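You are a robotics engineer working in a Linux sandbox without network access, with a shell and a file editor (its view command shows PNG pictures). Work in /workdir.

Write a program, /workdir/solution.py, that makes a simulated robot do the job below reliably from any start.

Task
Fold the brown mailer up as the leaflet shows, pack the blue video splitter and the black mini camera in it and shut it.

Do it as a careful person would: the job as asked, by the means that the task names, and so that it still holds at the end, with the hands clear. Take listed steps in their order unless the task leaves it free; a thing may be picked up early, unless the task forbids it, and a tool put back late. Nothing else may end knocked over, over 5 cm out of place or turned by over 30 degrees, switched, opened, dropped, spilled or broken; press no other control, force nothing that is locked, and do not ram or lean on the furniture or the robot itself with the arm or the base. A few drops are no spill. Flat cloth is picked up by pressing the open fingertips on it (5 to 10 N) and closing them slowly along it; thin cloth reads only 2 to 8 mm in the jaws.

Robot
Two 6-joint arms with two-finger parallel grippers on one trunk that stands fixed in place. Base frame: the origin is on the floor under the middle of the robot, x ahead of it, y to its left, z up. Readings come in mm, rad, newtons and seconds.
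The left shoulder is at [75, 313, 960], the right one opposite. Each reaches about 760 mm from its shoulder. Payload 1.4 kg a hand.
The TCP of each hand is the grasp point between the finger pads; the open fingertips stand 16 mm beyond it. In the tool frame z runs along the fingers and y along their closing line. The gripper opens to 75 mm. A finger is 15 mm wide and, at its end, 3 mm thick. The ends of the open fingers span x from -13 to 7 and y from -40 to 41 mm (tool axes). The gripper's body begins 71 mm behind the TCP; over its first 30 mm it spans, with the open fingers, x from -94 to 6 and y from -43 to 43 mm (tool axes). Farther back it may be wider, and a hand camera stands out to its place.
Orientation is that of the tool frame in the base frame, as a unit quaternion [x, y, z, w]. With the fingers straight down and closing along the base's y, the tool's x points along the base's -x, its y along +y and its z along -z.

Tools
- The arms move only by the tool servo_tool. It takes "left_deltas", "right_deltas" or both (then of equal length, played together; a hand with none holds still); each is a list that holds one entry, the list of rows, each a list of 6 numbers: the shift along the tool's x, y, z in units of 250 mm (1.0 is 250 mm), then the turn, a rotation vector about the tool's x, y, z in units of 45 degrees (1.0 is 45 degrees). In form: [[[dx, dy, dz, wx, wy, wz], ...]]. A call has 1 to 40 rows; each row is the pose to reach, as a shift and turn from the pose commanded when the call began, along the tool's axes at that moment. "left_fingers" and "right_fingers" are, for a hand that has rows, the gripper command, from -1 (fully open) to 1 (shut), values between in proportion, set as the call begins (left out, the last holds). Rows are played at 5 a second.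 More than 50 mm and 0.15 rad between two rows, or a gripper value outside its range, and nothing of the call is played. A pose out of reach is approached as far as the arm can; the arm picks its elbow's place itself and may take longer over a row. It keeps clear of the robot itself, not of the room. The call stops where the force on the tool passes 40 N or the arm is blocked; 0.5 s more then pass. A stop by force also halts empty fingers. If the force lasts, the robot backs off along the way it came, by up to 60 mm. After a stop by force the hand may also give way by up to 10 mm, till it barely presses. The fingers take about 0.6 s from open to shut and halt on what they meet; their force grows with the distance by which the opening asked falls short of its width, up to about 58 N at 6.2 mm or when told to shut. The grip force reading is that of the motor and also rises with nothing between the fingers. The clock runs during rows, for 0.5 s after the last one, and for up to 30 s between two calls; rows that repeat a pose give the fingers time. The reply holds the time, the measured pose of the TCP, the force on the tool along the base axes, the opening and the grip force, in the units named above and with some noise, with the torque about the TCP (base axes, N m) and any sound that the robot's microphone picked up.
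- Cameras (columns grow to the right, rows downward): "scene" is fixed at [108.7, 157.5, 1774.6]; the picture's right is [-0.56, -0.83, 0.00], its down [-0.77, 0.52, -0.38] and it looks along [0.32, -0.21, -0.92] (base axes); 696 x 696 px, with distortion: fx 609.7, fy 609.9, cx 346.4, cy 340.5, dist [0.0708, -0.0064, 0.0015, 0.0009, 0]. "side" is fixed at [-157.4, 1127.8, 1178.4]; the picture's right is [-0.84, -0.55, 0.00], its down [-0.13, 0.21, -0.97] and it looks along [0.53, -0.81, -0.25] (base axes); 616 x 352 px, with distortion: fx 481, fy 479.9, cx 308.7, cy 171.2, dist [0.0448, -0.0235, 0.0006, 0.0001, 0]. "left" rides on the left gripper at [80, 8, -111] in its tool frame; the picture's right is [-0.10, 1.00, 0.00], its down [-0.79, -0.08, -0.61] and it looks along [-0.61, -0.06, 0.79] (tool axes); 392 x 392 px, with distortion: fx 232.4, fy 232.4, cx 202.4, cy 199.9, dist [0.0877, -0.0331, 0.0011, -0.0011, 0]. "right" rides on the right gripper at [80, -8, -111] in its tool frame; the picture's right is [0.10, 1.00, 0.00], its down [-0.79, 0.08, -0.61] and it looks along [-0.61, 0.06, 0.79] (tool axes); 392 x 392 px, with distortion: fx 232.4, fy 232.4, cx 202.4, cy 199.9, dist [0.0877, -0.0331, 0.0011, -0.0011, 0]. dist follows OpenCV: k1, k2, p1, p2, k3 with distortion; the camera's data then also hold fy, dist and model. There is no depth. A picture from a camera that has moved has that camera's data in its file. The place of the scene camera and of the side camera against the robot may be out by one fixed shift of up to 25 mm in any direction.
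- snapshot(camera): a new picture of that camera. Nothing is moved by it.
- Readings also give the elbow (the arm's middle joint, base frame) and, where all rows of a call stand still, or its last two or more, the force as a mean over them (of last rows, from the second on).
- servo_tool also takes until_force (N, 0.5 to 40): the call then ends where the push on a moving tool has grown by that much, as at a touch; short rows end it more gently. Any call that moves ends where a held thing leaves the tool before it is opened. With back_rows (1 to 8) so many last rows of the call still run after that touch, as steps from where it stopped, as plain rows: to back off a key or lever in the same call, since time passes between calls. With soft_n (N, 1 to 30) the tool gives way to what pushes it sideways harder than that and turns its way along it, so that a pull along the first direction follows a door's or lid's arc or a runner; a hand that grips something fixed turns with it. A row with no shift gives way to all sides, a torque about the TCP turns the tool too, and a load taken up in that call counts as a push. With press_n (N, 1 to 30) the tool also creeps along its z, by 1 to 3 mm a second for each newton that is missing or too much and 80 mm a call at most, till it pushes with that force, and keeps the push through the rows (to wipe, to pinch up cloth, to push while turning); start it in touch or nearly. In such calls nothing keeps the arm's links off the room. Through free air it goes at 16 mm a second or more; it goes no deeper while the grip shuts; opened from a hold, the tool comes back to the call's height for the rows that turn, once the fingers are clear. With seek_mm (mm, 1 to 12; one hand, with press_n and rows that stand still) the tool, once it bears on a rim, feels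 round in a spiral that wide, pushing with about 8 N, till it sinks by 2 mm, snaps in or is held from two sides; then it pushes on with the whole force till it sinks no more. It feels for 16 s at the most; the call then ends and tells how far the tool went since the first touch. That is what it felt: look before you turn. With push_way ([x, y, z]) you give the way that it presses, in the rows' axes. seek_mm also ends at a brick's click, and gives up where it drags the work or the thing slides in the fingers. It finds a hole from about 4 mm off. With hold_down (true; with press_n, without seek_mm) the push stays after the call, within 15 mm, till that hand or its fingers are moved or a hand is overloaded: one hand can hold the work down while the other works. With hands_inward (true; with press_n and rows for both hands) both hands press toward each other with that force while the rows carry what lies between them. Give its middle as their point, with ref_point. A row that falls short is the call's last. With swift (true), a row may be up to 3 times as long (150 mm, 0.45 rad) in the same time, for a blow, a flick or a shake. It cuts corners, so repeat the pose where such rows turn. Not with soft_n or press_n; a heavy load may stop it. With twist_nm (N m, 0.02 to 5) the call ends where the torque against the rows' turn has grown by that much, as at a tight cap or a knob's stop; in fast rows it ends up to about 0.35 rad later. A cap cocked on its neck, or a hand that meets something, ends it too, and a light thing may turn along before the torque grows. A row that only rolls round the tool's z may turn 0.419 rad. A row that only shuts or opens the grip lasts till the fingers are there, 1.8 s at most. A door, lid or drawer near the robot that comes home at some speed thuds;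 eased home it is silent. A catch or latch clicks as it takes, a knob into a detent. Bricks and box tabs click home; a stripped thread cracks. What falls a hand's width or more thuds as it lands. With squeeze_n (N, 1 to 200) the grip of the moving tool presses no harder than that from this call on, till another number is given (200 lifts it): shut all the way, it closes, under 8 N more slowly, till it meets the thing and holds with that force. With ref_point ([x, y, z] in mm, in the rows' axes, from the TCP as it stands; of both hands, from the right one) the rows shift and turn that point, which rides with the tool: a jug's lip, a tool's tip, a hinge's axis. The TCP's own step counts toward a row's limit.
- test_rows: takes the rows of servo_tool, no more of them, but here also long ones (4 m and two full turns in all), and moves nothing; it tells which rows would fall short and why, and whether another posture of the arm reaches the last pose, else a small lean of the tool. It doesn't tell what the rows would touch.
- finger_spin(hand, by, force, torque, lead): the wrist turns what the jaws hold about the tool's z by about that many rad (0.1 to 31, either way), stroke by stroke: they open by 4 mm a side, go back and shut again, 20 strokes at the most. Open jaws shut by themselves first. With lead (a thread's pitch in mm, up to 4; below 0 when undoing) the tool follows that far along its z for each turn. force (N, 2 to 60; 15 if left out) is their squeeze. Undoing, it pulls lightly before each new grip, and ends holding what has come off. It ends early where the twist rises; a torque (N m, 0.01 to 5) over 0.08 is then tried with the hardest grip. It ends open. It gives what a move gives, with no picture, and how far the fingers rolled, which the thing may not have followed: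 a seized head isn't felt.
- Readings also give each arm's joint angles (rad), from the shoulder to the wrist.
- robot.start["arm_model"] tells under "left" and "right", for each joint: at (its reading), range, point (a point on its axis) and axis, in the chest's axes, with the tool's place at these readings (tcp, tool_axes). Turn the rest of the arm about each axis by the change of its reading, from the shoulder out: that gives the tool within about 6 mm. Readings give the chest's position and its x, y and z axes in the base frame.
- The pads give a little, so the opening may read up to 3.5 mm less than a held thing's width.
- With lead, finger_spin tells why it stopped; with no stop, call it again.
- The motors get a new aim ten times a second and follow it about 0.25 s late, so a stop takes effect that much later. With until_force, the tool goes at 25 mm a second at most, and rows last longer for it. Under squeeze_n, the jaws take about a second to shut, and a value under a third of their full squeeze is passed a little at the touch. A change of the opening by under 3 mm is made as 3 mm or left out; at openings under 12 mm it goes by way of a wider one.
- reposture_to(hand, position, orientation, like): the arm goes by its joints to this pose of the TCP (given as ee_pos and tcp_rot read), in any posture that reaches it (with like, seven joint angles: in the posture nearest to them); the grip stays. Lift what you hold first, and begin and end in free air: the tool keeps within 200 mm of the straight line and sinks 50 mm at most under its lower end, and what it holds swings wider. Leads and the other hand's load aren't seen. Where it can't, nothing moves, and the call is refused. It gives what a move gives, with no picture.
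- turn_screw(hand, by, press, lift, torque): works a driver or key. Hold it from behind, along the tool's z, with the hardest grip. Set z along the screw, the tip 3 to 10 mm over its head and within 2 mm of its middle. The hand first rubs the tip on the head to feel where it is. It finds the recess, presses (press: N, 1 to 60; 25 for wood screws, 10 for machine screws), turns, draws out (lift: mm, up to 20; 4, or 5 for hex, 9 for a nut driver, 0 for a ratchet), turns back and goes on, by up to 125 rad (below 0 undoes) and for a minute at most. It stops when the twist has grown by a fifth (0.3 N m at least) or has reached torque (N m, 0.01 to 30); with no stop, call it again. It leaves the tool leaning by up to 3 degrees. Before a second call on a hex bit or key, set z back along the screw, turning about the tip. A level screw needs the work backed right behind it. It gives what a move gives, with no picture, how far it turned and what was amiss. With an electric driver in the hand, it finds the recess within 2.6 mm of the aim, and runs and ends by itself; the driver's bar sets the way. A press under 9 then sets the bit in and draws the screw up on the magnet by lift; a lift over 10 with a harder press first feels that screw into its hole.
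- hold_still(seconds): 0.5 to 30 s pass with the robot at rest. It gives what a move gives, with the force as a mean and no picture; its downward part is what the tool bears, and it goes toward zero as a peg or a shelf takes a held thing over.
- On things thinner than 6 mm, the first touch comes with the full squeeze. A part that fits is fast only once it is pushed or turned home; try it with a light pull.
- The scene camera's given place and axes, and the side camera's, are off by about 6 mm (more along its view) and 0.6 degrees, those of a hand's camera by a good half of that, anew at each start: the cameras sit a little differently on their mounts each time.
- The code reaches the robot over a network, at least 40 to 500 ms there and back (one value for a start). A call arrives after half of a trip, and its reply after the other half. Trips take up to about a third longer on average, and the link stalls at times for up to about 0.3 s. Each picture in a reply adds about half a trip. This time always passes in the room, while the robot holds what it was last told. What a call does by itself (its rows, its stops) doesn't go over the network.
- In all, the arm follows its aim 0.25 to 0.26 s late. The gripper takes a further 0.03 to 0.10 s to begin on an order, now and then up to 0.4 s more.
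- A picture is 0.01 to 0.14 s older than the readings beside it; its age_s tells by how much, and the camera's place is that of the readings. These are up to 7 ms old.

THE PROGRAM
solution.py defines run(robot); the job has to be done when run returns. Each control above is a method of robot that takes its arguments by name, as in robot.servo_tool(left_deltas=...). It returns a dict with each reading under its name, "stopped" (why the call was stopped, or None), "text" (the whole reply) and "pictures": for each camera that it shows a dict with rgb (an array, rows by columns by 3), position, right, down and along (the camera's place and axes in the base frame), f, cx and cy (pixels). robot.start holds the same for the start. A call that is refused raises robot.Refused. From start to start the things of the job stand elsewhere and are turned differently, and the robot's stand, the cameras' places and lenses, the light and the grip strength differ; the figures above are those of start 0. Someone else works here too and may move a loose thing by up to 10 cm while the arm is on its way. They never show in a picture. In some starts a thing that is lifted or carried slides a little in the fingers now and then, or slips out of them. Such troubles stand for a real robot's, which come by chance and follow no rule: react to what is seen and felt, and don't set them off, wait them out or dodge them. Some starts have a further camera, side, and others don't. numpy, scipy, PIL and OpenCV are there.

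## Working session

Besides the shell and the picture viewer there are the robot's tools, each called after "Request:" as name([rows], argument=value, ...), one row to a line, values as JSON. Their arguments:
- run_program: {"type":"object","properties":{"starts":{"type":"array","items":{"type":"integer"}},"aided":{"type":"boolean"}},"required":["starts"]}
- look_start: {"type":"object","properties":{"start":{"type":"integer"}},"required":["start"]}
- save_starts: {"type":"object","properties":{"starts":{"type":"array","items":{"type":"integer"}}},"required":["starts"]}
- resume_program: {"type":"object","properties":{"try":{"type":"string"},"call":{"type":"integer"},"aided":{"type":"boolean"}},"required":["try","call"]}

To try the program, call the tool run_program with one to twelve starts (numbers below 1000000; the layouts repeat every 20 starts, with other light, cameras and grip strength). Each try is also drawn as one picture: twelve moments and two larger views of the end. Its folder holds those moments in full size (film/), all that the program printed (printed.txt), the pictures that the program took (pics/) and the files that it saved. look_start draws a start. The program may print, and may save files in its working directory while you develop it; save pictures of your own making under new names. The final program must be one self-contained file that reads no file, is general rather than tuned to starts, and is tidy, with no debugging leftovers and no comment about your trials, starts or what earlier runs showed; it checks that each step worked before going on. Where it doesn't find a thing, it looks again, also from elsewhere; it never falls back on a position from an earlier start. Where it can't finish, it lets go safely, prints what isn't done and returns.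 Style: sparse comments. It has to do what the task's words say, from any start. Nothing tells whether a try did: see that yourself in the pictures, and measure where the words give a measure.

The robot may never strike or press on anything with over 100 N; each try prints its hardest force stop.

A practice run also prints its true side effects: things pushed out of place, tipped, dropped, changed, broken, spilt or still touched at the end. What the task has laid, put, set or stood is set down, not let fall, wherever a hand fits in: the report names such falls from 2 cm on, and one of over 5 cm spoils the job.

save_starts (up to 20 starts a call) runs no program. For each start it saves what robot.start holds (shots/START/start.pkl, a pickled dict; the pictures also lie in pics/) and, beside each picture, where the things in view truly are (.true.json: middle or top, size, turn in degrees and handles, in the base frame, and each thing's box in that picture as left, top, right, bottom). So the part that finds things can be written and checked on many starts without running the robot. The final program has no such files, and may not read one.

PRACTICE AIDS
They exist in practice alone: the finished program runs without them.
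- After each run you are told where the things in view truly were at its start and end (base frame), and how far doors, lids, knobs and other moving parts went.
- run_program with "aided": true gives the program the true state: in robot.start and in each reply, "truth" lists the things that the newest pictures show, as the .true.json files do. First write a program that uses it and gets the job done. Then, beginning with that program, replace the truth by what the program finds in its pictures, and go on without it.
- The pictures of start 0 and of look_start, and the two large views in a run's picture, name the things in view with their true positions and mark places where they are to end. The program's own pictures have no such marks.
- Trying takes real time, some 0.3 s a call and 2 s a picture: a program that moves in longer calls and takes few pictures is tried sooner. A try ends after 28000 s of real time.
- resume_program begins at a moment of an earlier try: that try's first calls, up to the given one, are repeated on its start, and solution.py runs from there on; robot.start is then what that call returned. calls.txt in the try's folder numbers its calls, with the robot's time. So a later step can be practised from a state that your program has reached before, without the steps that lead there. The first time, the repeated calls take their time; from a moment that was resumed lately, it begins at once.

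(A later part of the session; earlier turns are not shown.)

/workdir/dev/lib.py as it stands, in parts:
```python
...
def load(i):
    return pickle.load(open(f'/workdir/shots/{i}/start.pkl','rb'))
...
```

```bash
cd /workdir/dev && cat dbg.py m8.py dry.py mk.sh build.sh sm.sh lg.sh cam.py
```

```text
import os,time,pickle,sys
np.set_printoptions(precision=0, suppress=True, linewidth=200)
def log(*a):
    with open('log.txt','a') as f: print(*a,file=f)
def startno():
    import re
    return int(re.search(r'start(\d+)',os.getcwd()).group(1))
def variant(): return startno()//20
REC=[]; T0=time.time(); JOB=[]; CALLS=[0]
def things(r):
    t=r.get('truth',[]); return t['things'] if isinstance(t,dict) else t
def angles(r):
    return ' '.join(sorted(f"{''.join(w[0] for w in t['name'].split()[2:])}={t['now']:.0f}" for t in things(r) if 'mailer' in t['name'] and 'now' in t and (abs(t['now'])>2.5 or t['name'].endswith(' lid'))))+' '+' '.join(f"@{t['centre'][0]:.0f},{t['centre'][1]:.0f},{t['yaw']:.0f}"+(f" tilt {t['tilt']}" if t.get('tilt') else '') for t in things(r) if t['name']=='brown mailer')
def v3(a): return ','.join('%.0f'%x for x in a)
class Spy:
    def __init__(s,r): s.r=r; s.start=r.start; s.Refused=r.Refused
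    def __getattr__(s,n):
        f=getattr(s.r,n)
        def g(**k):
            r=f(**k); CALLS[0]+=1
            REC.append(dict(n=CALLS[0],call=n,args={a:b for a,b in k.items() if 'deltas' not in a},r={a:b for a,b in r.items() if a!='pictures'},wall=time.time()-T0,
                 frame=JOB[0].belief.frame() if JOB else None,belief=(JOB[0].belief.x.copy(),JOB[0].belief.P.copy(),dict(JOB[0].belief.mount)) if JOB and n=='snapshot' else None))
            if r.get('text'):
                extra=[l for l in r['text'].split('\n') if l and not l.startswith(('left_','right_','chest','time_s','left joints','right joints','stops so far','picture'))]
                if extra and n!='snapshot': log('   TEXT',[e[:150] for e in extra])
            return r
        return g
def where():
    f=sys._getframe(2)
    while f.f_code.co_name in('go','move','_m','wait','_w','<lambda>','<dictcomp>','pinch'): f=f.f_back
    return f.f_code.co_name[:10]+':'+str(f.f_lineno-f.f_code.co_firstlineno)
def line(b,hands):
    J=JOB[0]; o=[]
    for h in hands:
        A=b.arm[h]; T=J.belief.frame()[1]; o.append(f"{h[0].upper()} {v3(J.tip(h))} e{v3(T.T@(A.tip-A.aim[0]))} F{v3(T.T@A.force)} w{A.width:.0f}/{b.reply[h+'_grasp_force']:.0f}")
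    return f"#{CALLS[0]} {b.reply['time_s']:.0f}s "+' | '.join(o)+' '+angles(b.reply)
_move=Body.move
def _m(self,ways,jaws=None,**k):
    try: _move(self,ways,jaws,**k)
    finally: log(where(),line(self,[h for h in HANDS if h in ways or h in (jaws or {})]))
Body.move=_m
_wait=Body.wait
def _w(self,s):
    _wait(self,s); log('wait',line(self,[]))
Body.wait=_w
def mark(job,name):
    st=dict(calls=CALLS[0],job={k:v for k,v in job.__dict__.items() if k not in('body','arm','last','belief','staged')},belief=dict(job.belief.__dict__),arms={h:dict(a.__dict__) for h,a in job.arm.items()})
    pickle.dump(st,open(f'state_{name}.pkl','wb')); pickle.dump(REC,open('log.pkl','wb'))
    log('==',name,'call',CALLS[0],'wall %.0f'%(time.time()-T0))
def restore(job,path):
    st=pickle.load(open(path,'rb')); CALLS[0]=st['calls']; job.__dict__.update(st['job']); job.belief.__dict__.update(st['belief'])
    for h,a in st['arms'].items(): job.arm[h].__dict__.update(a)
def short(n): return ''.join(w[0] for w in n.split())
TRUE={'front wall':'front','back wall':'back','tuck flap':'flap','lid':'lid'}
for _h in HANDS: TRUE.update({_h+' front ear':_h+' front ear',_h+' back ear':_h+' back ear',_h+' lid wing':_h+' wing',_h+' outer wall':_h+' outer',_h+' wall top':_h+' top',_h+' inner wall':_h+' inner'})
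def true_folds(r): return {TRUE[t['name'][13:]]:t['now'] for t in things(r) if t['name'][13:] in TRUE and 'mailer' in t['name'] and 'now' in t}
KNOWN={}
def ang(j,key): return true_folds(j.body.reply).get(key,float('nan'))
CHEAT=[False]
_see=Worker.see
def _s(self,name,*a,**k):
    if 'dry' in os.getcwd(): return True
    if CHEAT[0]: self.belief.expect(true_folds(self.body.reply),1.5)
    x0=self.belief.x.copy(); ok=_see(self,name,*a,**k); view,name,q,fit=self.last; x=self.belief.x
    log('  see',name,'OK' if ok else 'BAD',len(fit[2]),len(fit[3]),'pose %.1f,%.1f,%.1f'%tuple(x[:3]),'moved %.1f,%.1f,%.1f'%tuple((x-x0)[:3]),' '.join('%s=%.0f'%(short(n),f) for n,f in zip(NAMES,x[FOLDS]) if abs(f)>2.5))
    im=np.clip(view.rgb,0,255).astype(np.uint8); e=view.edges(fit[0][FOLDS],*self.belief.relative(view,name,q,fit[0])); F=set(fit[2]); O=set(fit[3])
    for i,p in zip(e.number,e.pixels): cv2.circle(im,tuple(np.round(p).astype(int)),1,(0,255,0) if i in F else (255,0,0) if i in O else (0,0,255),-1)
    cv2.imwrite(f'fit{CALLS[0]:03d}_{name}.png',im[...,::-1])
    return ok
Worker.see=_s
_meas=Worker.measure
def _me(self,name,panel,*a):
    if 'dry' in os.getcwd(): self.lead=9; return self.belief.fold(panel)
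    c=CHEAT[0]; CHEAT[0]=False; r=_meas(self,name,panel,*a); CHEAT[0]=c; t=ang(self,panel)
    log('  MEASURE',name,panel,'%.0f true %.0f lead %.1f'%(r,t,self.lead))
    if c and t==t: self.belief.expect({panel:t},1.5); return t
    return r
Worker.measure=_me
_bo=Worker.back_off
def _b(self,*h): log('  UPSET',h); _bo(self,*h)
Worker.back_off=_b
CHEAT[0]=False
SHY={0:578,1:478,2:578,3:528,4:528,5:528,6:478,7:528,8:528,9:428,10:578,11:428,12:578,13:428,14:578,15:528,16:528,17:528,18:478,19:528}
DRY='dry' in os.getcwd()
_spot=Packer.spot
def _sp(self,name,thing,floor=TABLE):
    x=None if DRY else _spot(self,name,thing,floor)
    t=[t for t in things(self.body.robot.start if DRY else REC[-1]['r']) if t['name'].endswith(thing.name[4:])]
    if DRY: return self.__dict__.setdefault('staged',{}).setdefault(thing.name,vec(*t[0]['centre'][:2],t[0]['yaw']))
    log('  SPOT',name,thing.name,None if x is None else v3(x),'%.2f'%find.score,'true',[(v3(t['centre']),t['yaw'],t['tilt']) for t in t],'local',None if x is None else v3(self.local(np.r_[x[:2],740])))
    return x
Packer.spot=_sp
_cg=Packer.choose_grip
def _c(self,thing,place):
    g=_cg(self,thing,place); R=grasp(*g); log('  GRIP',v3(g),'room %.0f'%self.room(thing.hand,self.grip_pose(place,R,62),R))
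    if DRY: print('   grip',thing.name,v3(place),v3(g),'room %.0f'%self.room(thing.hand,self.grip_pose(place,R,62),R))
    return g
Packer.choose_grip=_c
if DRY:
    Worker.holds=lambda s,h:s.__dict__.get('has')==h
    _pk=Packer.pick
    def _p(s,thing):
        s.has=thing.hand; s.thing=thing.name; return _pk(s,thing)
    Packer.pick=_p
    _put=Packer.put
    def _pt(s,h,foot,O):
        R=s.belief.frame()[1]@O; s.staged[s.thing]=np.r_[s.world(foot,DOWN)[0][:2],np.degrees(np.arctan2(R[1,1],R[0,1]))+90]; r=_put(s,h,foot,O); s.has=None; return r
    Packer.put=_pt
    Worker.pinch=lambda s,h,least=1:s.go({},{h:0},rest=3)
    View.table_end=lambda *a:SHY[startno()%20]-800
    _sw=Folder.side_wall; Folder.side_wall=lambda s,h:_sw(s,h) or True
STAGES='survey clear earR earL square front fears hold sides splitter camera wings flap tuckw shut'.split()
_steps=Job.steps
def _st(job):
    def wrap(name,f):
        def g():
            if name not in job.marked: job.marked.append(name); mark(job,name)
            else: log('  AGAIN',name)
            r=f()
            if name=='survey': log('  EDGE',job.edge,SHY[startno()%20]-786)
            return r
        return g
    job.marked=[]; out=[(w,wrap(n,f),*r) for n,(w,f,*r) in zip(STAGES,_steps(job))]
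    return out[STAGES.index(RESUME[1]) if RESUME and not DRY else 0:STAGES.index(UNTIL)+1]
Job.steps=_st
_lg=Job.let_go
def _l(job): log('FAILED'); mark(job,'fail'); _lg(job)
Job.let_go=_l
RESUME=None
UNTIL='shut'
def run(robot):
    job=Job(Spy(robot)); JOB.append(job)
    if RESUME and not DRY: restore(job,f'/workdir/runs/{RESUME[0]}/state_{RESUME[1]}.pkl')
    try: job.work()
    finally: mark(job,'end')
import sys,os,pickle,numpy as np,json,copy
sys.path.insert(0,'/workdir/dev')
from lib import load,truth
src=open('/workdir/solution.py').read(); G={}
os.makedirs('/tmp/dry_start0',exist_ok=True); os.chdir('/tmp/dry_start0')
exec(src,G); Rot=G['Rot']; ik=G['ik']; fk=G['fk']
PART=['fing','body','cam','wrist','fore','rail']; RAD=np.array([12,45,28,66,45,22.]); SS=np.linspace(0,1,9)[:,None]
def segs(h,p,R):
    pts=fk(h,ik(h,p+R[:,2]*16,R)[0])[2]; T=lambda *a:p+R@np.array(a,float)
    return np.array([a+(b-a)*SS for a,b in[(T(0,0,8),T(-35,0,-70)),(T(-44,0,-110),T(-44,0,-166)),(T(85,0,-111),T(30,0,-115)),(pts[4],pts[3]),(pts[3],pts[2]),(T(-30,50,-88),T(-30,-50,-88))]])
def gap(l,r):
    d=np.linalg.norm(segs('left',*l)[:,:,None,None]-segs('right',*r)[None,None],axis=-1).min((1,3))-RAD[:,None]-RAD
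    i,j=np.unravel_index(d.argmin(),d.shape); return d.min(),PART[i],PART[j]
def _see(self,name,*a,**k):
    if name=='scene' and not hasattr(self,'seen'):
        m=[t for t in self.body.robot.start['truth'] if t['name']=='brown mailer'][0]; self.belief.x[:3]=(*m['centre'][:2],m['yaw']); self.seen=1
    return True
G['Worker'].see=_see; G['Belief'].gauge=lambda *a:True
class Fake:
    Refused=ZeroDivisionError
    def __init__(s,i):
        s.start=load(i%20); s.tr=list(truth(i%20).values()); s.start['truth']=s.tr; s.n=0; s.t=0
        s.P={h:(np.array(s.start[h+'_ee_pos']),Rot.from_quat(s.start[h+'_tcp_rot']).as_matrix()) for h in('left','right')}
    def rep(s):
        r=dict(s.start); r["text"]=""; r["stopped"]=None; r['time_s']=round(s.t,1)
        J=G['JOB'][0]
        for h,a in J.arm.items(): p,R=fk(h,a.q_aim)[:2]; r[h+'_ee_pos']=list(p-R[:,2]*16); r[h+'_tcp_rot']=list(Rot.from_matrix(R).as_quat())
        return r
    def servo_tool(s,**k):
        s.n+=1; f=sys._getframe(1)
        while f.f_code.co_name in('g','move','_m','go','<lambda>'): f=f.f_back
        tag=f.f_code.co_name+':'+str(f.f_lineno-f.f_code.co_firstlineno)
        seq={h:[s.P[h]] for h in s.P}
        for h in('left','right'):
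            if h+'_deltas' in k:
                p0,R0=s.P[h]; worst=(9,None); plat=999
                for i,row in enumerate(k[h+'_deltas'][0]):
                    p=p0+R0@np.array(row[:3])*250; R=R0@Rot.from_rotvec(np.array(row[3:])*np.pi/4).as_matrix()
                    q,m=ik(h,p+R[:,2]*16,R)
                    if m<worst[0]: worst=(m,i,np.round(q,2),np.round(p))
                    s.P[h]=(p,R); seq[h].append((p,R))
                    pts=p+np.array([(100,0,-100),(100,0,-130),(6,43,-71),(6,-43,-71),(-94,43,-71),(-94,-43,-71),(6,43,-101),(6,-43,-101)])@R.T
                    plat=min(plat,np.hypot(np.maximum(pts[:,0]-163,0),np.maximum(pts[:,2]-855,0)).min())
                if worst[0]<.03: print('  ',tag,h,'margin %.2f'%worst[0],'row',*map(lambda a:np.round(a,2).tolist(),worst[1:]))
                if plat<15: print('  ',tag,h,'platform %.0f'%plat)
                n=len(k[h+'_deltas'][0])
        g=min((gap(seq['left'][min(i,len(seq['left'])-1)],seq['right'][min(i,len(seq['right'])-1)])+(i,) for i in range(1,n+1)))
        if g[0]<8: print('  ',tag,'arms %.0f'%g[0],*g[1:],'of',n)
        s.t+=n*.2+.8
        return s.rep()
    def snapshot(s,camera): return s.rep()|{'pictures':{camera:s.start['pictures'][camera]}}
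    def hold_still(s,seconds): s.t+=seconds; return s.rep()
for i in map(int,sys.argv[1:]):
    d=f'/tmp/dry_start{i}'; os.makedirs(d,exist_ok=True); os.chdir(d); open('log.txt','w'); G['JOB'].clear()
    f=Fake(i); G['run'](f); print('start',i,'time',round(f.t),'calls',f.n)
#!/bin/sh
# mk.sh [run stage]
cd /workdir/dev; sh build.sh p4_fold.py p5_pack.py p6_lid.py p7_job.py dbg.py m8.py
if [ -n "$1" ]; then d=$(basename $(ls -d ../runs/$1*)); sed -i "s/^RESUME=None/RESUME=('$d','$2')/" ../solution.py; grep "^== $2 " ../runs/$d/log.txt; echo $d; fi
cd /workdir/dev; cat p0_head.py p1_arm.py p2_eye.py p3_base.py "$@" > ../solution.py
#!/bin/sh
# sm.sh run : short summary of each start
for d in /workdir/runs/$1*; do echo "--- $(basename $d)"; grep -E "^==|FAILED|UPSET|AGAIN|MEASURE|TEXT|BAD|SPOT" $d/log.txt | awk '
/^==/{printf "[%s %s] ",$2,$4; next}
/MEASURE/{n=NF; if (($(n-4)-$(n-2))^2>49) printf "M(%s %s %s %s/%s) ",$2,$3,$4,$(n-4),$(n-2); next}
/TEXT/{ if ($0~/limit/) printf "FORCE "; else if ($0~/blocked/) printf "BLOCK "; else if ($0~/left the tool/) printf "left "; else if ($0~/reach/) printf "reach "; else if ($0~/click/) printf "click "; else if ($0~/thud/) printf "THUD "; else printf "text "; next}
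/BAD/{printf "BAD(%s) ",$2; next}
/SPOT/{ if ($0~/None 0/) printf "none(%s) ",$2; next}
{printf "%s ",$1}'; echo; done
#!/bin/sh
# lg.sh run [from-regex]
cd /workdir/runs/$1*; sed -n "/${2:-.}/,\$p" log.txt | sed -E 's/ (lbe|lfe|liw|low|lwt|rbe|rfe|riw|row|rwt|bw|fw|lo|lt|li|ro|rt|ri|b)=(8[789]|9[0123])//g; s/; the commanded pose is now the measured one//' | cut -c1-190
import pickle,sys,numpy as np
from scipy.spatial.transform import Rotation as Rot
for spec in sys.argv[1:]:
    st,ns=spec.split(':'); R=pickle.load(open(f'/workdir/runs/{st}/log.pkl','rb'))
    for e in R:
        if str(e['n']) in ns.split(',') and 'left_ee_pos' in e['r']:
            o=[]
            for h in('left','right'):
                r=e['r']; M=Rot.from_quat(r[h+'_tcp_rot']).as_matrix(); p=np.array(r[h+'_ee_pos'])
                o.append(f"{h[0]} tip {np.round(p+M@(0,0,16))} lean {np.degrees(np.arccos(-M[2,2])):.0f} cam {np.round(p+M@(92,0,-120))} wrist {np.round(p+M@(-44,0,-166))} q4 {r[h+'_joint angles'][4]:.2f}")
            print(st[-3:],e['n'],' | '.join(o))
```

View /workdir/start0/pics/000_scene.png

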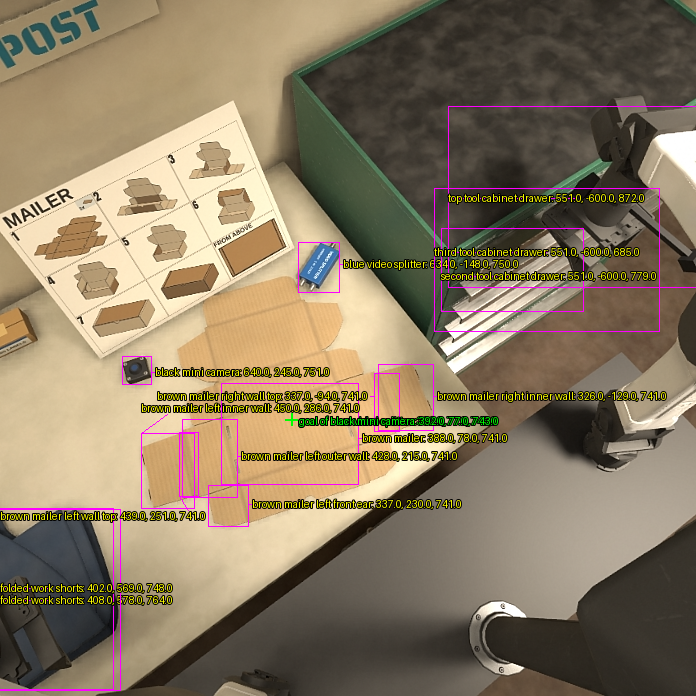

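```bash
cd /workdir/dev && sh lg.sh 030_start156 | head -230
```

```text
== survey call 0 wall 0
survey:2 #1 1s L 249,197,262 e-1,1,2 F3,0,1 w75/0 | R 247,-180,260 e-3,-0,-0 F4,1,2 w75/0  @378,26,-106
survey:4 #2 3s L 234,291,260 e-1,1,-0 F2,-0,1 w75/0 | R 230,-292,261 e-5,-2,1 F1,0,-0 w75/0  @378,26,-106
  see scene OK 391 488 pose 373.2,21.3,-106.3 moved 3.2,21.3,-16.3 
survey:14 #5 6s L -139,-167,257 e-2,2,-3 F-2,-3,-2 w75/0  @378,26,-106
survey:16 #6 8s L -84,13,151 e1,-2,1 F-1,-4,-0 w75/0 l=-0 @378,26,-106
  see left OK 291 326 pose 375.4,26.0,-106.3 moved 2.2,4.6,-0.0 
survey:22 #8 10s L -152,28,149 e-2,-2,-1 F0,6,1 w75/0 l=-0 @378,26,-106
survey:14 #9 11s R 252,-58,260 e-1,-0,-0 F1,-1,-1 w75/0 l=-0 @378,26,-106
survey:16 #10 13s R 84,16,150 e-1,1,0 F3,-2,-2 w75/0  @378,26,-106
  see right OK 288 318 pose 376.8,29.1,-106.3 moved 1.4,3.2,-0.0 
  EDGE -283.0 -258
== clear call 11 wall 32
  SPOT scene the mini camera 605,178,-1 0.88 true [('607,178,751', 2.0, 0)] local -207,177,0
  SPOT scene the mini camera 605,178,-1 0.88 true [('607,178,751', 2.0, 0)] local -207,177,0
  GRIP 179,20,0 room 28
route:10 #14 17s L -203,157,69 e-2,2,4 F-0,-6,1 w75/0  @378,26,-106
  SPOT left the mini camera 608,186,1 0.96 true [('607,178,751', 2.0, 0)] local -215,178,0
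pick:16 #16 20s L -216,177,2 e-1,-0,-2 F1,-2,1 w75/0 l=-0 @378,26,-106
pick:17 #17 22s L -216,178,2 e-0,0,-2 F1,-4,1 w39/54 l=-0 @378,26,-106
pick:19 #18 24s L -207,153,61 e1,-3,-4 F-2,7,-1 w39/54  @378,26,-106
route:10 #19 26s L -287,81,104 e1,-6,-2 F-1,5,-1 w39/54  @378,26,-106
put:9 #20 29s L -288,84,1 e0,-3,-1 F-0,-2,4 w39/54  @378,26,-106
put:12 #21 30s L -286,84,3 e2,-4,-3 F-0,1,-1 w50/0  @378,26,-106
put:13 #22 32s L -289,86,117 e-0,-1,-1 F-0,0,-2 w50/0  @378,26,-106
route:10 #23 35s L -214,-208,252 e-3,-3,2 F-0,1,1 w75/0 l=-0 @378,26,-106
  AGAIN clear
  SPOT scene the mini camera 538,276,59 0.89 true [('539,275,751', -25.0, 0)] local -283,85,0
== earR call 24 wall 81
back_ear:8 #25 41s L -63,38,-0 e-1,-2,-3 F-1,1,20 w0/42 | R 152,82,90 e2,-0,0 F-1,2,-0 w0/41  @378,26,-106
pry:6 #26 43s R 150,81,13 e0,-1,-1 F1,-0,1 w32/0  @378,26,-106
  see right OK 114 115 pose 377.4,29.2,-106.2 moved 0.6,0.1,0.1 
pry:8 #28 45s R 152,78,4 e3,-4,0 F0,2,4 w32/0  @378,26,-106
pry:11 #29 46s R 142,79,5 e1,-3,1 F6,-3,3 w32/1  @378,26,-106
pry:17 #30 48s R 140,79,18 e1,-3,-1 F5,-0,-2 w32/2 rbe=12 @378,26,-106
pry:19 #31 50s R 120,79,48 e5,-3,-1 F6,-1,4 w32/2 rbe=52 @378,26,-106
pry:21 #32 52s R 144,79,63 e2,0,-2 F-1,-0,-2 w32/0 rbe=23 @378,26,-106
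  see right OK 153 166 pose 379.4,28.4,-106.4 moved 1.9,-0.8,-0.2 rbe=21
  see right OK 153 166 pose 379.5,28.4,-106.4 moved 0.2,0.0,-0.0 rbe=21
  MEASURE right right back ear 21 true 23 lead 9.4
back_ear:16 #34 58s R 64,82,9 e-1,-0,2 F-0,1,7 w0/42 l=-0 rbe=172 @379,27,-106
back_ear:17 #35 60s R 129,80,87 e1,-2,2 F0,-1,-2 w0/42 @379,27,-106
  see right OK 166 170 pose 380.0,29.6,-106.4 moved 0.5,1.1,-0.0 rbe=95
  see right OK 167 171 pose 380.0,29.7,-106.4 moved 0.0,0.2,-0.0 rbe=95
  MEASURE right right back ear 95 true 93 lead 16.3
== earL call 36 wall 148
back_ear:8 #37 64s L -153,83,91 e-3,1,1 F1,-5,1 w0/42 | R 63,38,1 e1,-2,-2 F-0,0,21 w0/42 @378,27,-106
pry:6 #38 66s L -152,82,15 e-3,-0,1 F-0,-1,1 w32/0 @378,27,-106
  see left OK 121 123 pose 378.0,31.3,-105.9 moved -2.0,1.6,0.5 rbe=95
pry:8 #40 68s L -150,81,4 e-1,-1,0 F0,4,3 w32/0 @378,27,-106
pry:11 #41 69s L -140,81,5 e2,-1,1 F-5,2,2 w32/1 @378,27,-106
pry:17 #42 71s L -137,81,18 e-0,-1,-0 F-7,1,-3 w32/2 lbe=12 @378,27,-106
pry:19 #43 73s L -124,81,43 e-9,-1,-4 F-6,1,2 w32/2 lbe=44 @378,27,-106
pry:21 #44 75s L -147,80,58 e-2,-1,-2 F0,4,-1 w32/0 lbe=18 @378,27,-106
  see left OK 156 172 pose 378.3,32.3,-105.9 moved 0.3,0.9,-0.0 lbe=17 rbe=95
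  see left OK 157 172 pose 378.4,32.3,-105.9 moved 0.1,0.1,-0.0 lbe=17 rbe=95
  MEASURE left left back ear 17 true 18 lead 5.1
back_ear:16 #46 80s L -64,81,8 e1,-1,1 F-1,-3,5 w0/42 l=-0 lbe=172 @378,27,-106
back_ear:17 #47 82s L -127,81,84 e1,-1,-1 F1,-0,-1 w0/42 @378,27,-106
  see left OK 147 152 pose 378.3,30.8,-105.8 moved -0.1,-1.6,0.1 lbe=96 rbe=95
  see left OK 147 152 pose 378.3,30.6,-105.8 moved -0.0,-0.1,0.0 lbe=96 rbe=95
  MEASURE left left back ear 96 true 93 lead 13.9
== square call 48 wall 218
take:2 #49 85s L -106,90,67 e-1,-3,-3 F-1,2,-0 w45/0 @378,27,-106
  see left OK 149 158 pose 377.4,29.5,-106.0 moved -0.9,-1.1,-0.3 lbe=96 rbe=95
take:4 #51 87s L -106,95,28 e-1,-1,-1 F-1,-5,1 w45/0 l=-0 @378,27,-106
take:5 #52 88s L -105,95,28 e0,-0,-1 F-1,-1,2 w2/54 l=-0 @378,27,-106
rise:3 #53 90s R 61,45,114 e-1,4,4 F-2,3,0 w0/42 l=0 @378,27,-106
take:2 #54 93s R 104,99,73 e-1,-0,2 F-2,2,0 w45/0 l=0 @378,27,-106
  see right OK 126 131 pose 375.7,30.3,-106.1 moved -1.6,0.8,-0.1 lbe=96 rbe=95
take:4 #56 94s R 107,92,27 e2,-1,-2 F-1,1,1 w45/0 l=0 @378,27,-106
take:5 #57 96s R 105,91,25 e0,-2,-5 F1,-2,0 w2/54 l=0 @378,26,-106
raise_back:11 #58 100s L -100,56,47 e5,-2,-0 F2,0,1 w2/54 | R 109,56,42 e4,-1,-4 F2,-3,4 w2/54 bw=53 l=0 @389,46,-90
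raise_back:17 #59 102s L -104,55,46 e1,-4,-1 F-1,0,-1 w24/0 bw=53 l=0 @389,46,-90
raise_back:19 #60 104s L -104,48,49 e1,-1,6 F-2,-8,2 w24/0 bw=53 l=-8 @389,46,-90
raise_back:20 #61 106s L -103,48,49 e2,-1,6 F0,-1,3 w2/54 bw=53 l=-9 @389,46,-90
raise_back:17 #62 107s R 104,59,43 e-1,2,-3 F1,-1,1 w24/0 bw=53 l=-9 @389,46,-90
raise_back:19 #63 110s R 107,49,43 e2,-1,1 F5,-8,1 w24/0 bw=53 l=-9 @389,46,-90
raise_back:20 #64 111s R 108,50,43 e3,0,-0 F2,-3,0 w2/54 bw=53 l=-9 @388,47,-90
raise_back:11 #65 114s L -103,22,36 e2,-3,8 F0,-2,8 w2/53 | R 107,26,31 e2,-1,3 F0,1,4 w2/54 @389,48,-91
rock:9 #66 118s L -103,33,74 e2,-3,-2 F0,-1,8 w2/54 | R 107,35,75 e2,-1,-2 F0,1,4 w2/54 @421,48,-91 tilt 31
rock:10 #67 120s L -102,34,39 e3,8,11 F-1,-5,11 w2/54 | R 107,36,34 e2,10,6 F3,-3,3 w2/54 bw=86 @396,47,-91
leave_ear:2 #68 121s R 105,31,31 e0,5,3 F1,-1,2 w35/0 bw=85 @396,47,-91
leave_ear:3 #69 122s R 104,-4,106 e-1,-1,3 F-4,2,0 w35/0 bw=86 l=-1 @396,47,-91
square_up:4 #70 124s L -103,57,49 e2,10,7 F-0,-4,3 w2/54 bw=52 l=-1 @396,47,-90
  see right OK 200 217 pose 394.4,49.2,-90.3 moved 2.4,-4.0,-0.3 f=15 b=52 lbe=96 rbe=95
square_up:8 #72 131s R 57,27,-0 e5,-6,-3 F1,-1,26 w31/0 bw=51 fw=13 l=-1 @394,46,-90
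leave_ear:2 #73 133s L -108,49,46 e1,6,4 F0,-1,1 w35/0 bw=45 fw=13 l=-1 @394,46,-90
leave_ear:3 #74 134s L -109,46,129 e-0,3,3 F0,5,2 w35/0 bw=45 fw=13 l=-1 @394,46,-90
  see left OK 158 204 pose 391.0,49.7,-90.0 moved -3.4,0.4,0.2 f=15 b=44 rbe=95
  see left OK 134 173 pose 390.6,49.9,-89.9 moved -0.4,0.2,0.1 f=15 b=44 rbe=95
  MEASURE left back 44 true 45 lead 7.9
== front call 75 wall 430
front_wall:4 #76 139s L -63,-117,77 e-1,-2,-3 F1,2,1 w40/0 bw=45 fw=13 l=-1 @394,46,-90
  see left OK 173 227 pose 390.7,47.0,-89.4 moved 0.1,-2.9,0.5 f=14 b=44 rbe=95
  see left OK 170 208 pose 391.3,46.8,-89.5 moved 0.6,-0.2,-0.0 f=11 b=44 rbe=95
  MEASURE left front 11 true 13 lead 13.3
lift:7 #78 141s L -62,-120,7 e-0,-2,-3 F-2,-1,5 w40/0 bw=45 fw=10 l=-1 @394,46,-90
lift:8 #79 145s L -67,-61,56 e-4,-4,-4 F-2,-7,1 w40/2 bw=44 fw=65 l=-1 @396,47,-91
lift:10 #80 147s L -68,-96,78 e-1,0,2 F-1,2,-3 w40/0 bw=44 fw=31 l=-1 @396,47,-91
  see left OK 171 233 pose 394.5,47.9,-90.7 moved 3.3,1.1,-1.2 f=30 b=43 rbe=95
  see left OK 172 233 pose 394.9,47.7,-90.7 moved 0.3,-0.2,-0.0 f=30 b=43 rbe=95
  MEASURE left front 30 true 31 lead 29.8
front_wall:14 #82 153s L -59,-8,21 e3,-0,14 F-1,-3,18 w0/41 bw=44 fw=161 l=-1 lfe=-76 rfe=-76 @396,47,-91
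front_wall:15 #83 155s L -73,-83,107 e-1,2,2 F0,1,-2 w0/41 bw=44 fw=83 l=-1 lfe=-36 rfe=-36 @396,47,-91
  see left OK 156 178 pose 396.3,49.8,-90.9 moved 1.4,2.1,-0.2 f=85 b=44 rbe=95
  see left OK 158 178 pose 396.4,50.0,-90.9 moved 0.0,0.3,-0.1 f=84 b=45 rbe=95
  MEASURE left front 84 true 83 lead 19.8
== fears call 84 wall 497
pinch_fron:3 #85 158s L -72,-63,83 e0,-0,-0 F1,-1,1 w50/0 bw=44 fw=83 l=-1 lfe=-36 rfe=-36 @396,47,-91
  see left OK 143 163 pose 394.4,51.1,-90.7 moved -1.9,1.1,0.3 f=83 b=44 rbe=95
pinch_fron:5 #87 160s L -73,-66,42 e-1,-2,1 F0,-0,2 w50/0 bw=44 fw=83 l=-1 lfe=-36 rfe=-36 @396,47,-91
pinch_fron:6 #88 161s L -72,-61,42 e-0,3,1 F0,-1,2 w2/54 bw=43 l=-1 lfe=-36 rfe=-36 @396,47,-91
pinch_fron:7 #89 163s L -73,-62,41 e-1,2,-1 F-1,0,10 w2/54 bw=43 l=-1 lfe=-36 rfe=-36 @396,47,-91
rise:3 #90 164s R 54,34,109 e1,2,-1 F1,-2,-2 w31/0 bw=43 l=-1 lfe=-36 rfe=-36 @395,46,-91
front_ear:4 #91 168s R 142,-103,79 e-1,-2,-1 F1,-1,1 w0/41 bw=43 lfe=-36 rfe=-36 @395,46,-91
  see right OK 282 327 pose 390.6,48.5,-91.0 moved -3.8,-2.7,-0.4 f=86 b=44 rbe=95
front_ear:7 #93 173s R 81,-50,43 e15,1,-1 F3,5,2 w0/41 bw=43 lfe=-36 rfe=172 @393,45,-92
front_ear:8 #94 175s R 128,-34,111 e1,-3,1 F1,-1,-2 w0/41 bw=43 lfe=-36 rfe=94 @393,45,-92
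  see right OK 364 397 pose 390.6,48.2,-92.2 moved -0.0,-0.3,-1.1 f=88 b=44 rbe=95
  see right OK 366 396 pose 390.5,48.1,-92.2 moved -0.1,-0.0,-0.1 f=89 b=44 rbe=95
  MEASURE right right front ear 93 true 94 lead 11.4
pinch_fron:3 #96 180s R 72,-62,84 e0,-2,0 F0,-0,1 w50/0 bw=43 lfe=-36 rfe=94 @393,45,-92
  see right OK 221 254 pose 388.2,47.5,-91.9 moved -2.3,-0.7,0.3 f=88 b=44
pinch_fron:5 #98 182s R 73,-63,41 e1,-2,-1 F-0,1,2 w50/0 bw=43 lfe=-36 rfe=94 @393,45,-92
pinch_fron:6 #99 184s R 72,-60,40 e0,1,-1 F0,1,2 w2/54 bw=43 lfe=-36 rfe=94 @392,45,-92
pinch_fron:7 #100 185s R 73,-61,39 e1,-1,-2 F1,-1,11 w2/54 bw=43 lfe=-36 rfe=94 @392,45,-92
leave_fron:2 #101 186s L -73,-58,41 e0,2,0 F-1,-0,3 w2/54 bw=43 lfe=-36 rfe=94 @392,45,-92
leave_fron:3 #102 187s L -73,-61,40 e-1,-1,-1 F-1,1,1 w45/0 bw=43 lfe=-36 rfe=94 @392,45,-92
leave_fron:4 #103 188s L -73,-60,115 e-1,-0,4 F-1,-0,-2 w45/0 bw=43 lfe=-36 rfe=94 @392,45,-92
front_ear:4 #104 192s L -145,-100,76 e-2,1,-4 F-1,-3,0 w0/39 bw=43 lfe=-36 rfe=94 @392,45,-92
  see left OK 281 329 pose 388.5,48.6,-91.8 moved 0.3,1.1,0.1 f=89 b=44
front_ear:7 #106 197s L -80,-52,44 e-14,-1,-0 F-4,4,0 w0/39 bw=43 lfe=172 rfe=94 @389,47,-90
front_ear:8 #107 199s L -128,-32,110 e-1,-1,-0 F2,2,-1 w0/39 bw=43 rfe=94 @389,47,-90
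  see left OK 369 430 pose 386.3,48.7,-89.6 moved -2.2,0.1,2.2 f=89 b=44
  see left OK 369 430 pose 386.2,48.7,-89.6 moved -0.1,-0.0,0.0 f=89 b=44
  MEASURE left left front ear 93 true 93 lead 9.0
== hold call 108 wall 678
take:2 #109 202s L -105,64,90 e-0,1,4 F1,3,-0 w45/0 bw=43 l=-1 @389,47,-90
  see left OK 124 159 pose 382.9,49.6,-90.4 moved -3.3,0.9,-0.8 f=89 b=44
take:4 #111 204s L -108,58,44 e-3,1,0 F0,4,0 w45/0 bw=43 @389,47,-90
take:5 #112 206s L -106,57,42 e-1,-1,-1 F-1,-3,1 w2/54 bw=43 @389,48,-90
leave_fron:2 #113 207s R 73,-58,41 e0,-0,-1 F1,-1,2 w2/54 bw=43 @389,48,-90
leave_fron:3 #114 209s R 72,-59,40 e-0,-2,-1 F2,-0,0 w44/0 bw=43 fw=84 @389,48,-90
leave_fron:4 #115 210s R 72,-59,114 e-0,-2,2 F-1,2,-1 w44/0 bw=43 fw=84 l=-1 @389,48,-90
take:2 #116 214s R 107,59,82 e2,0,-3 F1,-1,1 w44/0 bw=43 @388,48,-90
  see right OK 122 146 pose 384.7,48.6,-89.9 moved 1.8,-1.0,0.5 f=89 b=44
take:4 #118 216s R 106,58,42 e1,-1,-1 F2,-5,1 w44/0 bw=43 @388,48,-90
take:5 #119 218s R 105,57,40 e0,-2,-3 F1,-2,1 w2/54 bw=43 @389,47,-90
raise_back:11 #120 222s L -104,25,31 e1,-1,2 F0,1,6 w2/54 | R 104,26,30 e-1,-2,1 F-1,0,9 w2/54 rfe=94 @388,46,-90 tilt 2
rock:9 #121 226s L -80,-11,25 e-2,1,-0 F0,0,6 w2/54 | R 88,-8,152 e1,2,-3 F3,0,2 w2/54 low=37 rfe=94 @352,25,-89 tilt 37
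rock:10 #122 228s L -101,24,29 e4,-3,0 F-1,-4,6 w2/54 | R 110,26,29 e5,-2,-1 F-1,0,8 w2/54 low=16 rfe=95 @385,40,-89 tilt 1
rock:9 #123 231s L -84,-7,157 e4,5,3 F-1,0,3 w2/54 | R 81,-3,32 e3,8,6 F1,0,7 w2/54 low=16 rfe=94 row=37 @358,64,-88 tilt 37
rock:10 #124 234s L -109,27,29 e-4,0,0 F-0,-2,7 w2/54 | R 101,21,29 e-4,-7,-1 F2,-4,6 w2/54 low=15 row=16 @383,55,-92
hold_back_:8 #125 235s R 101,18,25 e-4,-10,-4 F1,-1,16 w2/54 low=15 row=16 @383,55,-92
leave_ear:2 #126 236s L -108,26,27 e-3,-1,-2 F0,-1,0 w35/0 low=15 row=16 @383,55,-92
leave_ear:3 #127 238s L -106,-6,103 e-1,-1,1 F1,3,0 w35/0 low=15 row=16 @383,55,-92
== sides call 127 wall 846
side_wall:4 #128 240s L -215,-20,101 e-0,2,1 F1,-3,1 w60/0 low=15 row=16 @383,55,-92
  see left OK 253 269 pose 380.2,58.2,-90.5 moved -4.5,9.6,-0.6 f=85 lo=16 ro=14
  see left OK 252 269 pose 380.0,58.6,-90.5 moved -0.2,0.4,-0.0 f=84 lbe=94 lo=16 ro=14
  MEASURE left left outer 16 true 15 lead 20.0
lift:7 #130 242s L -225,-12,28 e0,-0,-3 F-0,-1,1 w60/0 fw=84 low=15 row=16 @383,55,-92
lift:8 #131 247s L -122,-12,123 e5,-0,1 F-2,0,-2 w60/0 liw=7 low=63 lwt=8 row=16 @383,55,-92
lift:10 #132 249s L -158,-11,146 e-0,2,2 F1,-1,-1 w60/0 fw=84 row=16 @383,55,-92
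  see left OK 327 358 pose 379.5,57.6,-90.9 moved -0.5,-1.0,-0.4 f=84 lbe=94 lo=25 ro=14
  see left OK 328 359 pose 379.5,57.5,-90.9 moved 0.0,-0.1,-0.0 f=84 lbe=94 lo=25 ro=14
  MEASURE left left outer 25 true nan lead 43.0
side_wall:15 #134 255s L -106,-10,127 e2,2,1 F-2,-3,-1 w0/38 liw=6 low=86 lwt=7 row=16 @383,55,-92
side_wall:18 #135 257s L -77,-7,101 e5,5,3 F-3,-1,2 w0/38 liw=13 lwt=35 row=16 @383,55,-92
side_wall:19 #136 258s L -94,-7,99 e14,5,4 F2,3,1 w60/0 liw=10 lwt=50 row=16 @383,55,-91
side_wall:20 #137 260s L -99,-14,35 e1,-2,-3 F0,0,3 w60/0 fw=84 liw=49 row=16 @383,55,-91
side_wall:22 #138 262s L -96,22,26 e5,-12,-7 F0,-1,2 w42/1 liw=62 row=16 @383,55,-92
side_wall:23 #139 264s L -104,27,27 e1,-7,-4 F2,-2,3 w8/54 liw=110 lwt=70 row=15 @385,54,-92
side_wall:24 #140 265s L -105,27,27 e0,-7,-4 F1,-4,3 w9/9 liw=110 lwt=70 row=15 @385,54,-92
   TEXT ['heard: click, click']
side_wall:27 #141 267s L -105,21,12 e-0,-13,-6 F2,-3,24 w10/5 liw=94 lwt=86 row=15 @385,54,-92
side_wall:28 #142 269s L -102,25,21 e3,4,5 F-0,3,1 w10/6 row=15 @385,54,-92
side_wall:29 #143 270s L -103,35,33 e2,1,1 F0,0,-2 w30/0 row=15 @385,54,-92
side_wall:30 #144 271s L -104,-8,51 e1,-0,1 F0,3,-2 w30/0 row=15 @385,54,-92
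side_walls:2 #145 273s L -103,-9,51 e2,-1,1 F-1,2,0 w9/54 liw=94 row=15 @385,54,-92
side_walls:3 #146 274s L -104,-11,48 e1,-3,-2 F3,3,3 w9/54 liw=94 row=15 @385,54,-92
leave_ear:2 #147 276s R 112,33,26 e0,-1,-4 F1,0,0 w35/0 liw=94 rfe=94 row=15 @383,55,-93
leave_ear:3 #148 277s R 112,-3,99 e-1,0,1 F-2,2,-2 w35/0 liw=94 rfe=94 row=15 @383,55,-93
side_wall:4 #149 280s R 217,-22,100 e2,0,-0 F0,-2,0 w60/0 liw=94 row=15 @383,55,-93
  see right OK 211 256 pose 378.0,56.5,-92.7 moved -1.5,-1.0,-1.8 f=85 ro=16
  see right OK 231 258 pose 378.3,56.5,-92.7 moved 0.2,0.1,-0.0 f=88 ro=15
  MEASURE right right outer 15 true 15 lead 16.6
lift:7 #151 282s R 227,-13,28 e1,-1,-0 F-1,0,2 w60/0 liw=94 rfe=94 row=15 @383,55,-93
lift:8 #152 287s R 125,-10,122 e-3,2,-1 F4,-2,1 w60/0 liw=94 rfe=94 riw=9 row=60 rwt=10 @383,55,-93
lift:10 #153 289s R 162,-9,142 e1,1,0 F-1,-2,-2 w60/0 liw=94 @383,55,-93
  see right OK 347 372 pose 379.0,57.8,-92.7 moved 0.8,1.3,-0.0 f=90 ro=23
  see right OK 347 373 pose 379.0,57.9,-92.7 moved -0.0,0.1,0.0 f=91 ro=22
  MEASURE right right outer 22 true nan lead 36.4
side_wall:15 #155 295s R 104,-10,126 e-4,2,1 F5,-2,-1 w0/41 liw=94 riw=6 rwt=7 @382,55,-93
side_wall:18 #156 297s R 73,-8,102 e-9,4,4 F5,-3,1 w0/41 l=-1 liw=94 riw=14 rwt=39 @382,55,-93
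side_wall:19 #157 298s R 92,-7,102 e-16,5,7 F-2,1,2 w60/0 liw=94 riw=10 rwt=49 @382,55,-93
side_wall:20 #158 300s R 98,-13,34 e-2,-1,-4 F-0,-0,5 w60/0 liw=94 riw=38 rwt=98 @382,55,-93
side_wall:22 #159 302s R 92,26,29 e-9,-8,-4 F-1,-1,2 w42/1 liw=94 riw=46 rwt=98 @383,55,-92
side_wall:23 #160 304s R 102,32,31 e-3,-2,-0 F-1,-2,-0 w8/54 liw=94 riw=111 rwt=69 @385,59,-91
side_wall:24 #161 305s R 102,33,31 e-3,-1,-0 F1,-1,2 w9/9 liw=94 riw=111 rwt=69 @385,59,-91
   TEXT ['heard: click, click']
side_wall:27 #162 307s R 104,26,15 e-1,-8,-3 F-0,-2,21 w10/5 liw=94 riw=94 @385,59,-91
side_wall:28 #163 309s R 100,29,21 e-4,2,3 F-2,3,0 w10/6 liw=94 @385,59,-91
side_wall:29 #164 310s R 106,34,31 e1,0,-1 F-1,0,-0 w30/0 liw=94 @385,59,-91
side_wall:30 #165 311s R 107,-9,50 e2,-1,-0 F-3,1,-2 w30/0 liw=94 @385,59,-91
side_walls:6 #166 312s L -106,-9,52 e-1,-1,2 F-0,-0,1 w9/54 liw=94 @386,56,-93 tilt 1
side_walls:7 #167 314s L -106,-9,51 e-1,-1,1 F0,-2,-0 w30/0 liw=94 lwt=86 @385,56,-93
side_walls:8 #168 315s L -103,-69,116 e2,-1,-1 F1,3,-0 w30/0 | R 105,-71,116 e0,-3,-1 F1,-0,-2 w30/0 liw=94 lwt=86 @385,56,-93
route:10 #169 318s L -225,-152,249 e0,-2,-1 F1,-1,-1 w75/0 l=-0 lwt=86 @385,56,-93
route:10 #170 320s R 355,-123,249 e1,-0,-1 F-0,-1,-0 w75/0 l=-0 liw=94 lwt=86 @385,56,-93
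== splitter call 170 wall 1133
  SPOT scene the video splitter 539,-211,42 0.94 true [('544,-216,750', -139.0, 0)] local 261,172,0
  SPOT scene the video splitter 540,-211,42 0.94 true [('544,-216,750', -139.0, 0)] local 261,173,0
  GRIP 222,5,-18 room 21
route:10 #173 324s R 254,154,76 e0,-1,2 F2,-4,1 w64/0 l=-0 lwt=86 @385,56,-93
  SPOT right the video splitter 602,-174,39 0.96 true [('610,-172,750', -141.0, 0)] local 221,234,0
  GRIP 219,20,-6 room 25
route:10 #175 326s R 235,216,69 e3,2,1 F2,-7,-0 w64/0 l=-0 lwt=86 @385,56,-93
  SPOT right the video splitter 606,-171,39 0.96 true [('610,-172,750', -141.0, 0)] local 218,238,0
pick:16 #177 329s R 218,237,5 e-1,-2,-2 F1,-4,1 w64/0 l=-0 lwt=86 @385,56,-93
pick:17 #178 331s R 218,237,4 e-1,-2,-3 F0,0,2 w44/54 l=-0 lwt=86 @385,56,-93
pick:19 #179 333s R 232,213,62 e3,-4,-6 F-1,8,-2 w44/54 l=-0 lwt=86 @385,56,-93
route:10 #180 336s R 30,-37,115 e3,-3,-4 F3,-2,-1 w44/54 l=-0 lwt=86 @385,56,-93
  see right OK 166 209 pose 380.5,58.0,-94.0 moved 1.5,0.1,-1.3 f=90
put:7 #182 338s R 31,-32,107 e4,-2,-5 F3,-3,-0 w44/53 l=-0 lwt=86 @385,56,-93
put:9 #183 341s R 30,12,13 e3,-4,-2 F1,-0,4 w44/54 l=-1 liw=94 @382,56,-94
put:12 #184 343s R 29,15,16 e1,0,-2 F-2,1,-2 w56/0 l=-0 liw=94 @380,56,-94
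put:13 #185 345s R 27,-42,129 e-0,-2,-1 F-0,-1,-2 w56/0 l=-0 lwt=85 @380,56,-94
  SPOT right the video splitter 392,37,87 0.90 true [('395,32,753', -93.0, 0)] local 20,13,0
```

```bash
cd /workdir/dev && python3 - <<'E'
import pickle,glob,json
for d in sorted(glob.glob('/workdir/runs/030_*')):
    R=pickle.load(open(d+'/log.pkl','rb'))
    for e in R:
        t=e['r'].get('text','')
        if 'reach' in t or e['r'].get('stopped'):
            print(d[-9:],e['n'],e['r'].get('stopped'),[l for l in t.split('\n') if l and not l.startswith(('left_','right_','chest','time_s','left joints','right joints','picture'))])
for i in range(20):
    j=json.load(open(glob.glob(f'/workdir/shots/{i}/pics/*scene.json')[0])); print(i,[round(x) for x in j['position']],end='; ')
E
```

```text
_start109 14 None ['left hand out of reach, approached as far as the arm can: row 9 (row 9: the arm would meet the other arm; short by 24.0 mm and 0.122 rad)']
_start109 16 None ['left hand out of reach, approached as far as the arm can: row 1 (row 1: the arm would meet the other arm; short by 28.0 mm and 0.14 rad)']
_start109 17 None ['left hand out of reach, approached as far as the arm can: row 1 (row 1: the arm would meet the other arm; short by 26.0 mm and 0.14 rad)']
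_start131 134 stopped in row 4 (left hand): the force on the tool passed its limit at 40 N (the readings are from after the stop); the commanded pose is now the measured one ['stops so far: 1, the hardest at 40 N', 'stopped in row 4 (left hand): the force on the tool passed its limit at 40 N (the readings are from after the stop); the commanded pose is now the measured one']
_start131 141 stopped in row 4 (left hand): the force on the tool passed its limit at 40 N (the readings are from after the stop); the commanded pose is now the measured one ['stops so far: 2, the hardest at 40 N', 'stopped in row 4 (left hand): the force on the tool passed its limit at 40 N (the readings are from after the stop); the commanded pose is now the measured one']
_start156 222 None ["right hand out of reach, approached as far as the arm can: row 2 (row 2: the arm would meet the robot's body; short by 7.0 mm and 0.0 rad)"]
_start156 223 None ["right hand out of reach, approached as far as the arm can: row 1 (row 1: the arm would meet the robot's body; short by 26.0 mm and 0.0 rad)"]
_start156 224 None ["right hand out of reach, approached as far as the arm can: row 1 (row 1: the arm would meet the robot's body; short by 29.0 mm and 0.0 rad)"]
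_start156 230 None ["right hand out of reach, approached as far as the arm can: row 2 (row 2: the arm would meet the robot's body; short by 8.0 mm and 0.0 rad)"]
_start156 231 None ["right hand out of reach, approached as far as the arm can: row 1 (row 1: the arm would meet the robot's body; short by 28.0 mm and 0.0 rad)"]
_start156 232 None ["right hand out of reach, approached as far as the arm can: row 1 (row 1: the arm would meet the robot's body; short by 29.0 mm and 0.0 rad)"]
_start156 238 None ["right hand out of reach, approached as far as the arm can: row 2 (row 2: the arm would meet the robot's body; short by 11.0 mm and 0.0 rad)"]
_start156 239 None ["right hand out of reach, approached as far as the arm can: row 1 (row 1: the arm would meet the robot's body; short by 30.0 mm and 0.0 rad)"]
_start156 240 None ["right hand out of reach, approached as far as the arm can: row 1 (row 1: the arm would meet the robot's body; short by 28.0 mm and 0.0 rad)"]
_start177 144 None ["left hand out of reach, approached as far as the arm can: row 1 (row 1: the arm would meet the robot's body; short by 16.0 mm and 0.052 rad)"]
_start177 145 None ["left hand out of reach, approached as far as the arm can: row 1 (row 1: the arm would meet the robot's body; short by 37.0 mm and 0.122 rad)"]
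_start177 147 None ["left hand out of reach, approached as far as the arm can: row 1 (row 1: the arm would meet the robot's body; short by 4.0 mm and 0.0 rad)"]
0_start20 210 stopped in row 8 (right hand): the force on the tool passed its limit at 40 N (the readings are from after the stop); the commanded pose is now the measured one ['stops so far: 1, the hardest at 40 N', 'stopped in row 8 (right hand): the force on the tool passed its limit at 40 N (the readings are from after the stop); the commanded pose is now the measured one']
0_start20 236 stopped in row 9 (right hand): the force on the tool passed its limit at 40 N (the readings are from after the stop); the commanded pose is now the measured one ['stops so far: 2, the hardest at 40 N', 'stopped in row 9 (right hand): the force on the tool passed its limit at 40 N (the readings are from after the stop); the commanded pose is now the measured one']
0_start41 54 stopped in row 8 (right hand): the force on the tool passed its limit at 40 N (the readings are from after the stop); the commanded pose is now the measured one ['stops so far: 1, the hardest at 40 N', 'stopped in row 8 (right hand): the force on the tool passed its limit at 40 N (the readings are from after the stop); the commanded pose is now the measured one']
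0_start62 134 None ["left hand out of reach, approached as far as the arm can: row 2 (row 2: the arm would meet the robot's body; short by 7.0 mm and 0.017 rad)"]
0_start62 135 stopped in row 2 (right hand): the force on the tool passed its limit at 40 N (the readings are from after the stop); the commanded pose is now the measured one ['stops so far: 1, the hardest at 40 N', 'stopped in row 2 (right hand): the force on the tool passed its limit at 40 N (the readings are from after the stop); the commanded pose is now the measured one']
0_start84 89 stopped in row 7 (right hand): the force on the tool passed its limit at 40 N (the readings are from after the stop); the commanded pose is now the measured one ['stops so far: 1, the hardest at 40 N', 'stopped in row 7 (right hand): the force on the tool passed its limit at 40 N (the readings are from after the stop); the commanded pose is now the measured one']
0 [109, 158, 1775]; 1 [121, -287, 2063]; 2 [202, -59, 1754]; 3 [163, -80, 1787]; 4 [334, 137, 1786]; 5 [110, 0, 1711]; 6 [119, 246, 1789]; 7 [125, -49, 1812]; 8 [168, -70, 1796]; 9 [128, -279, 1745]; 10 [96, 186, 1796]; 11 [21, 363, 2047]; 12 [187, -252, 1759]; 13 [179, 144, 1820]; 14 [189, 261, 1765]; 15 [228, 23, 1807]; 16 [128, 3, 1813]; 17 [173, -86, 1769]; 18 [211, -1, 1833]; 19 [74, -54, 1767]; 
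```

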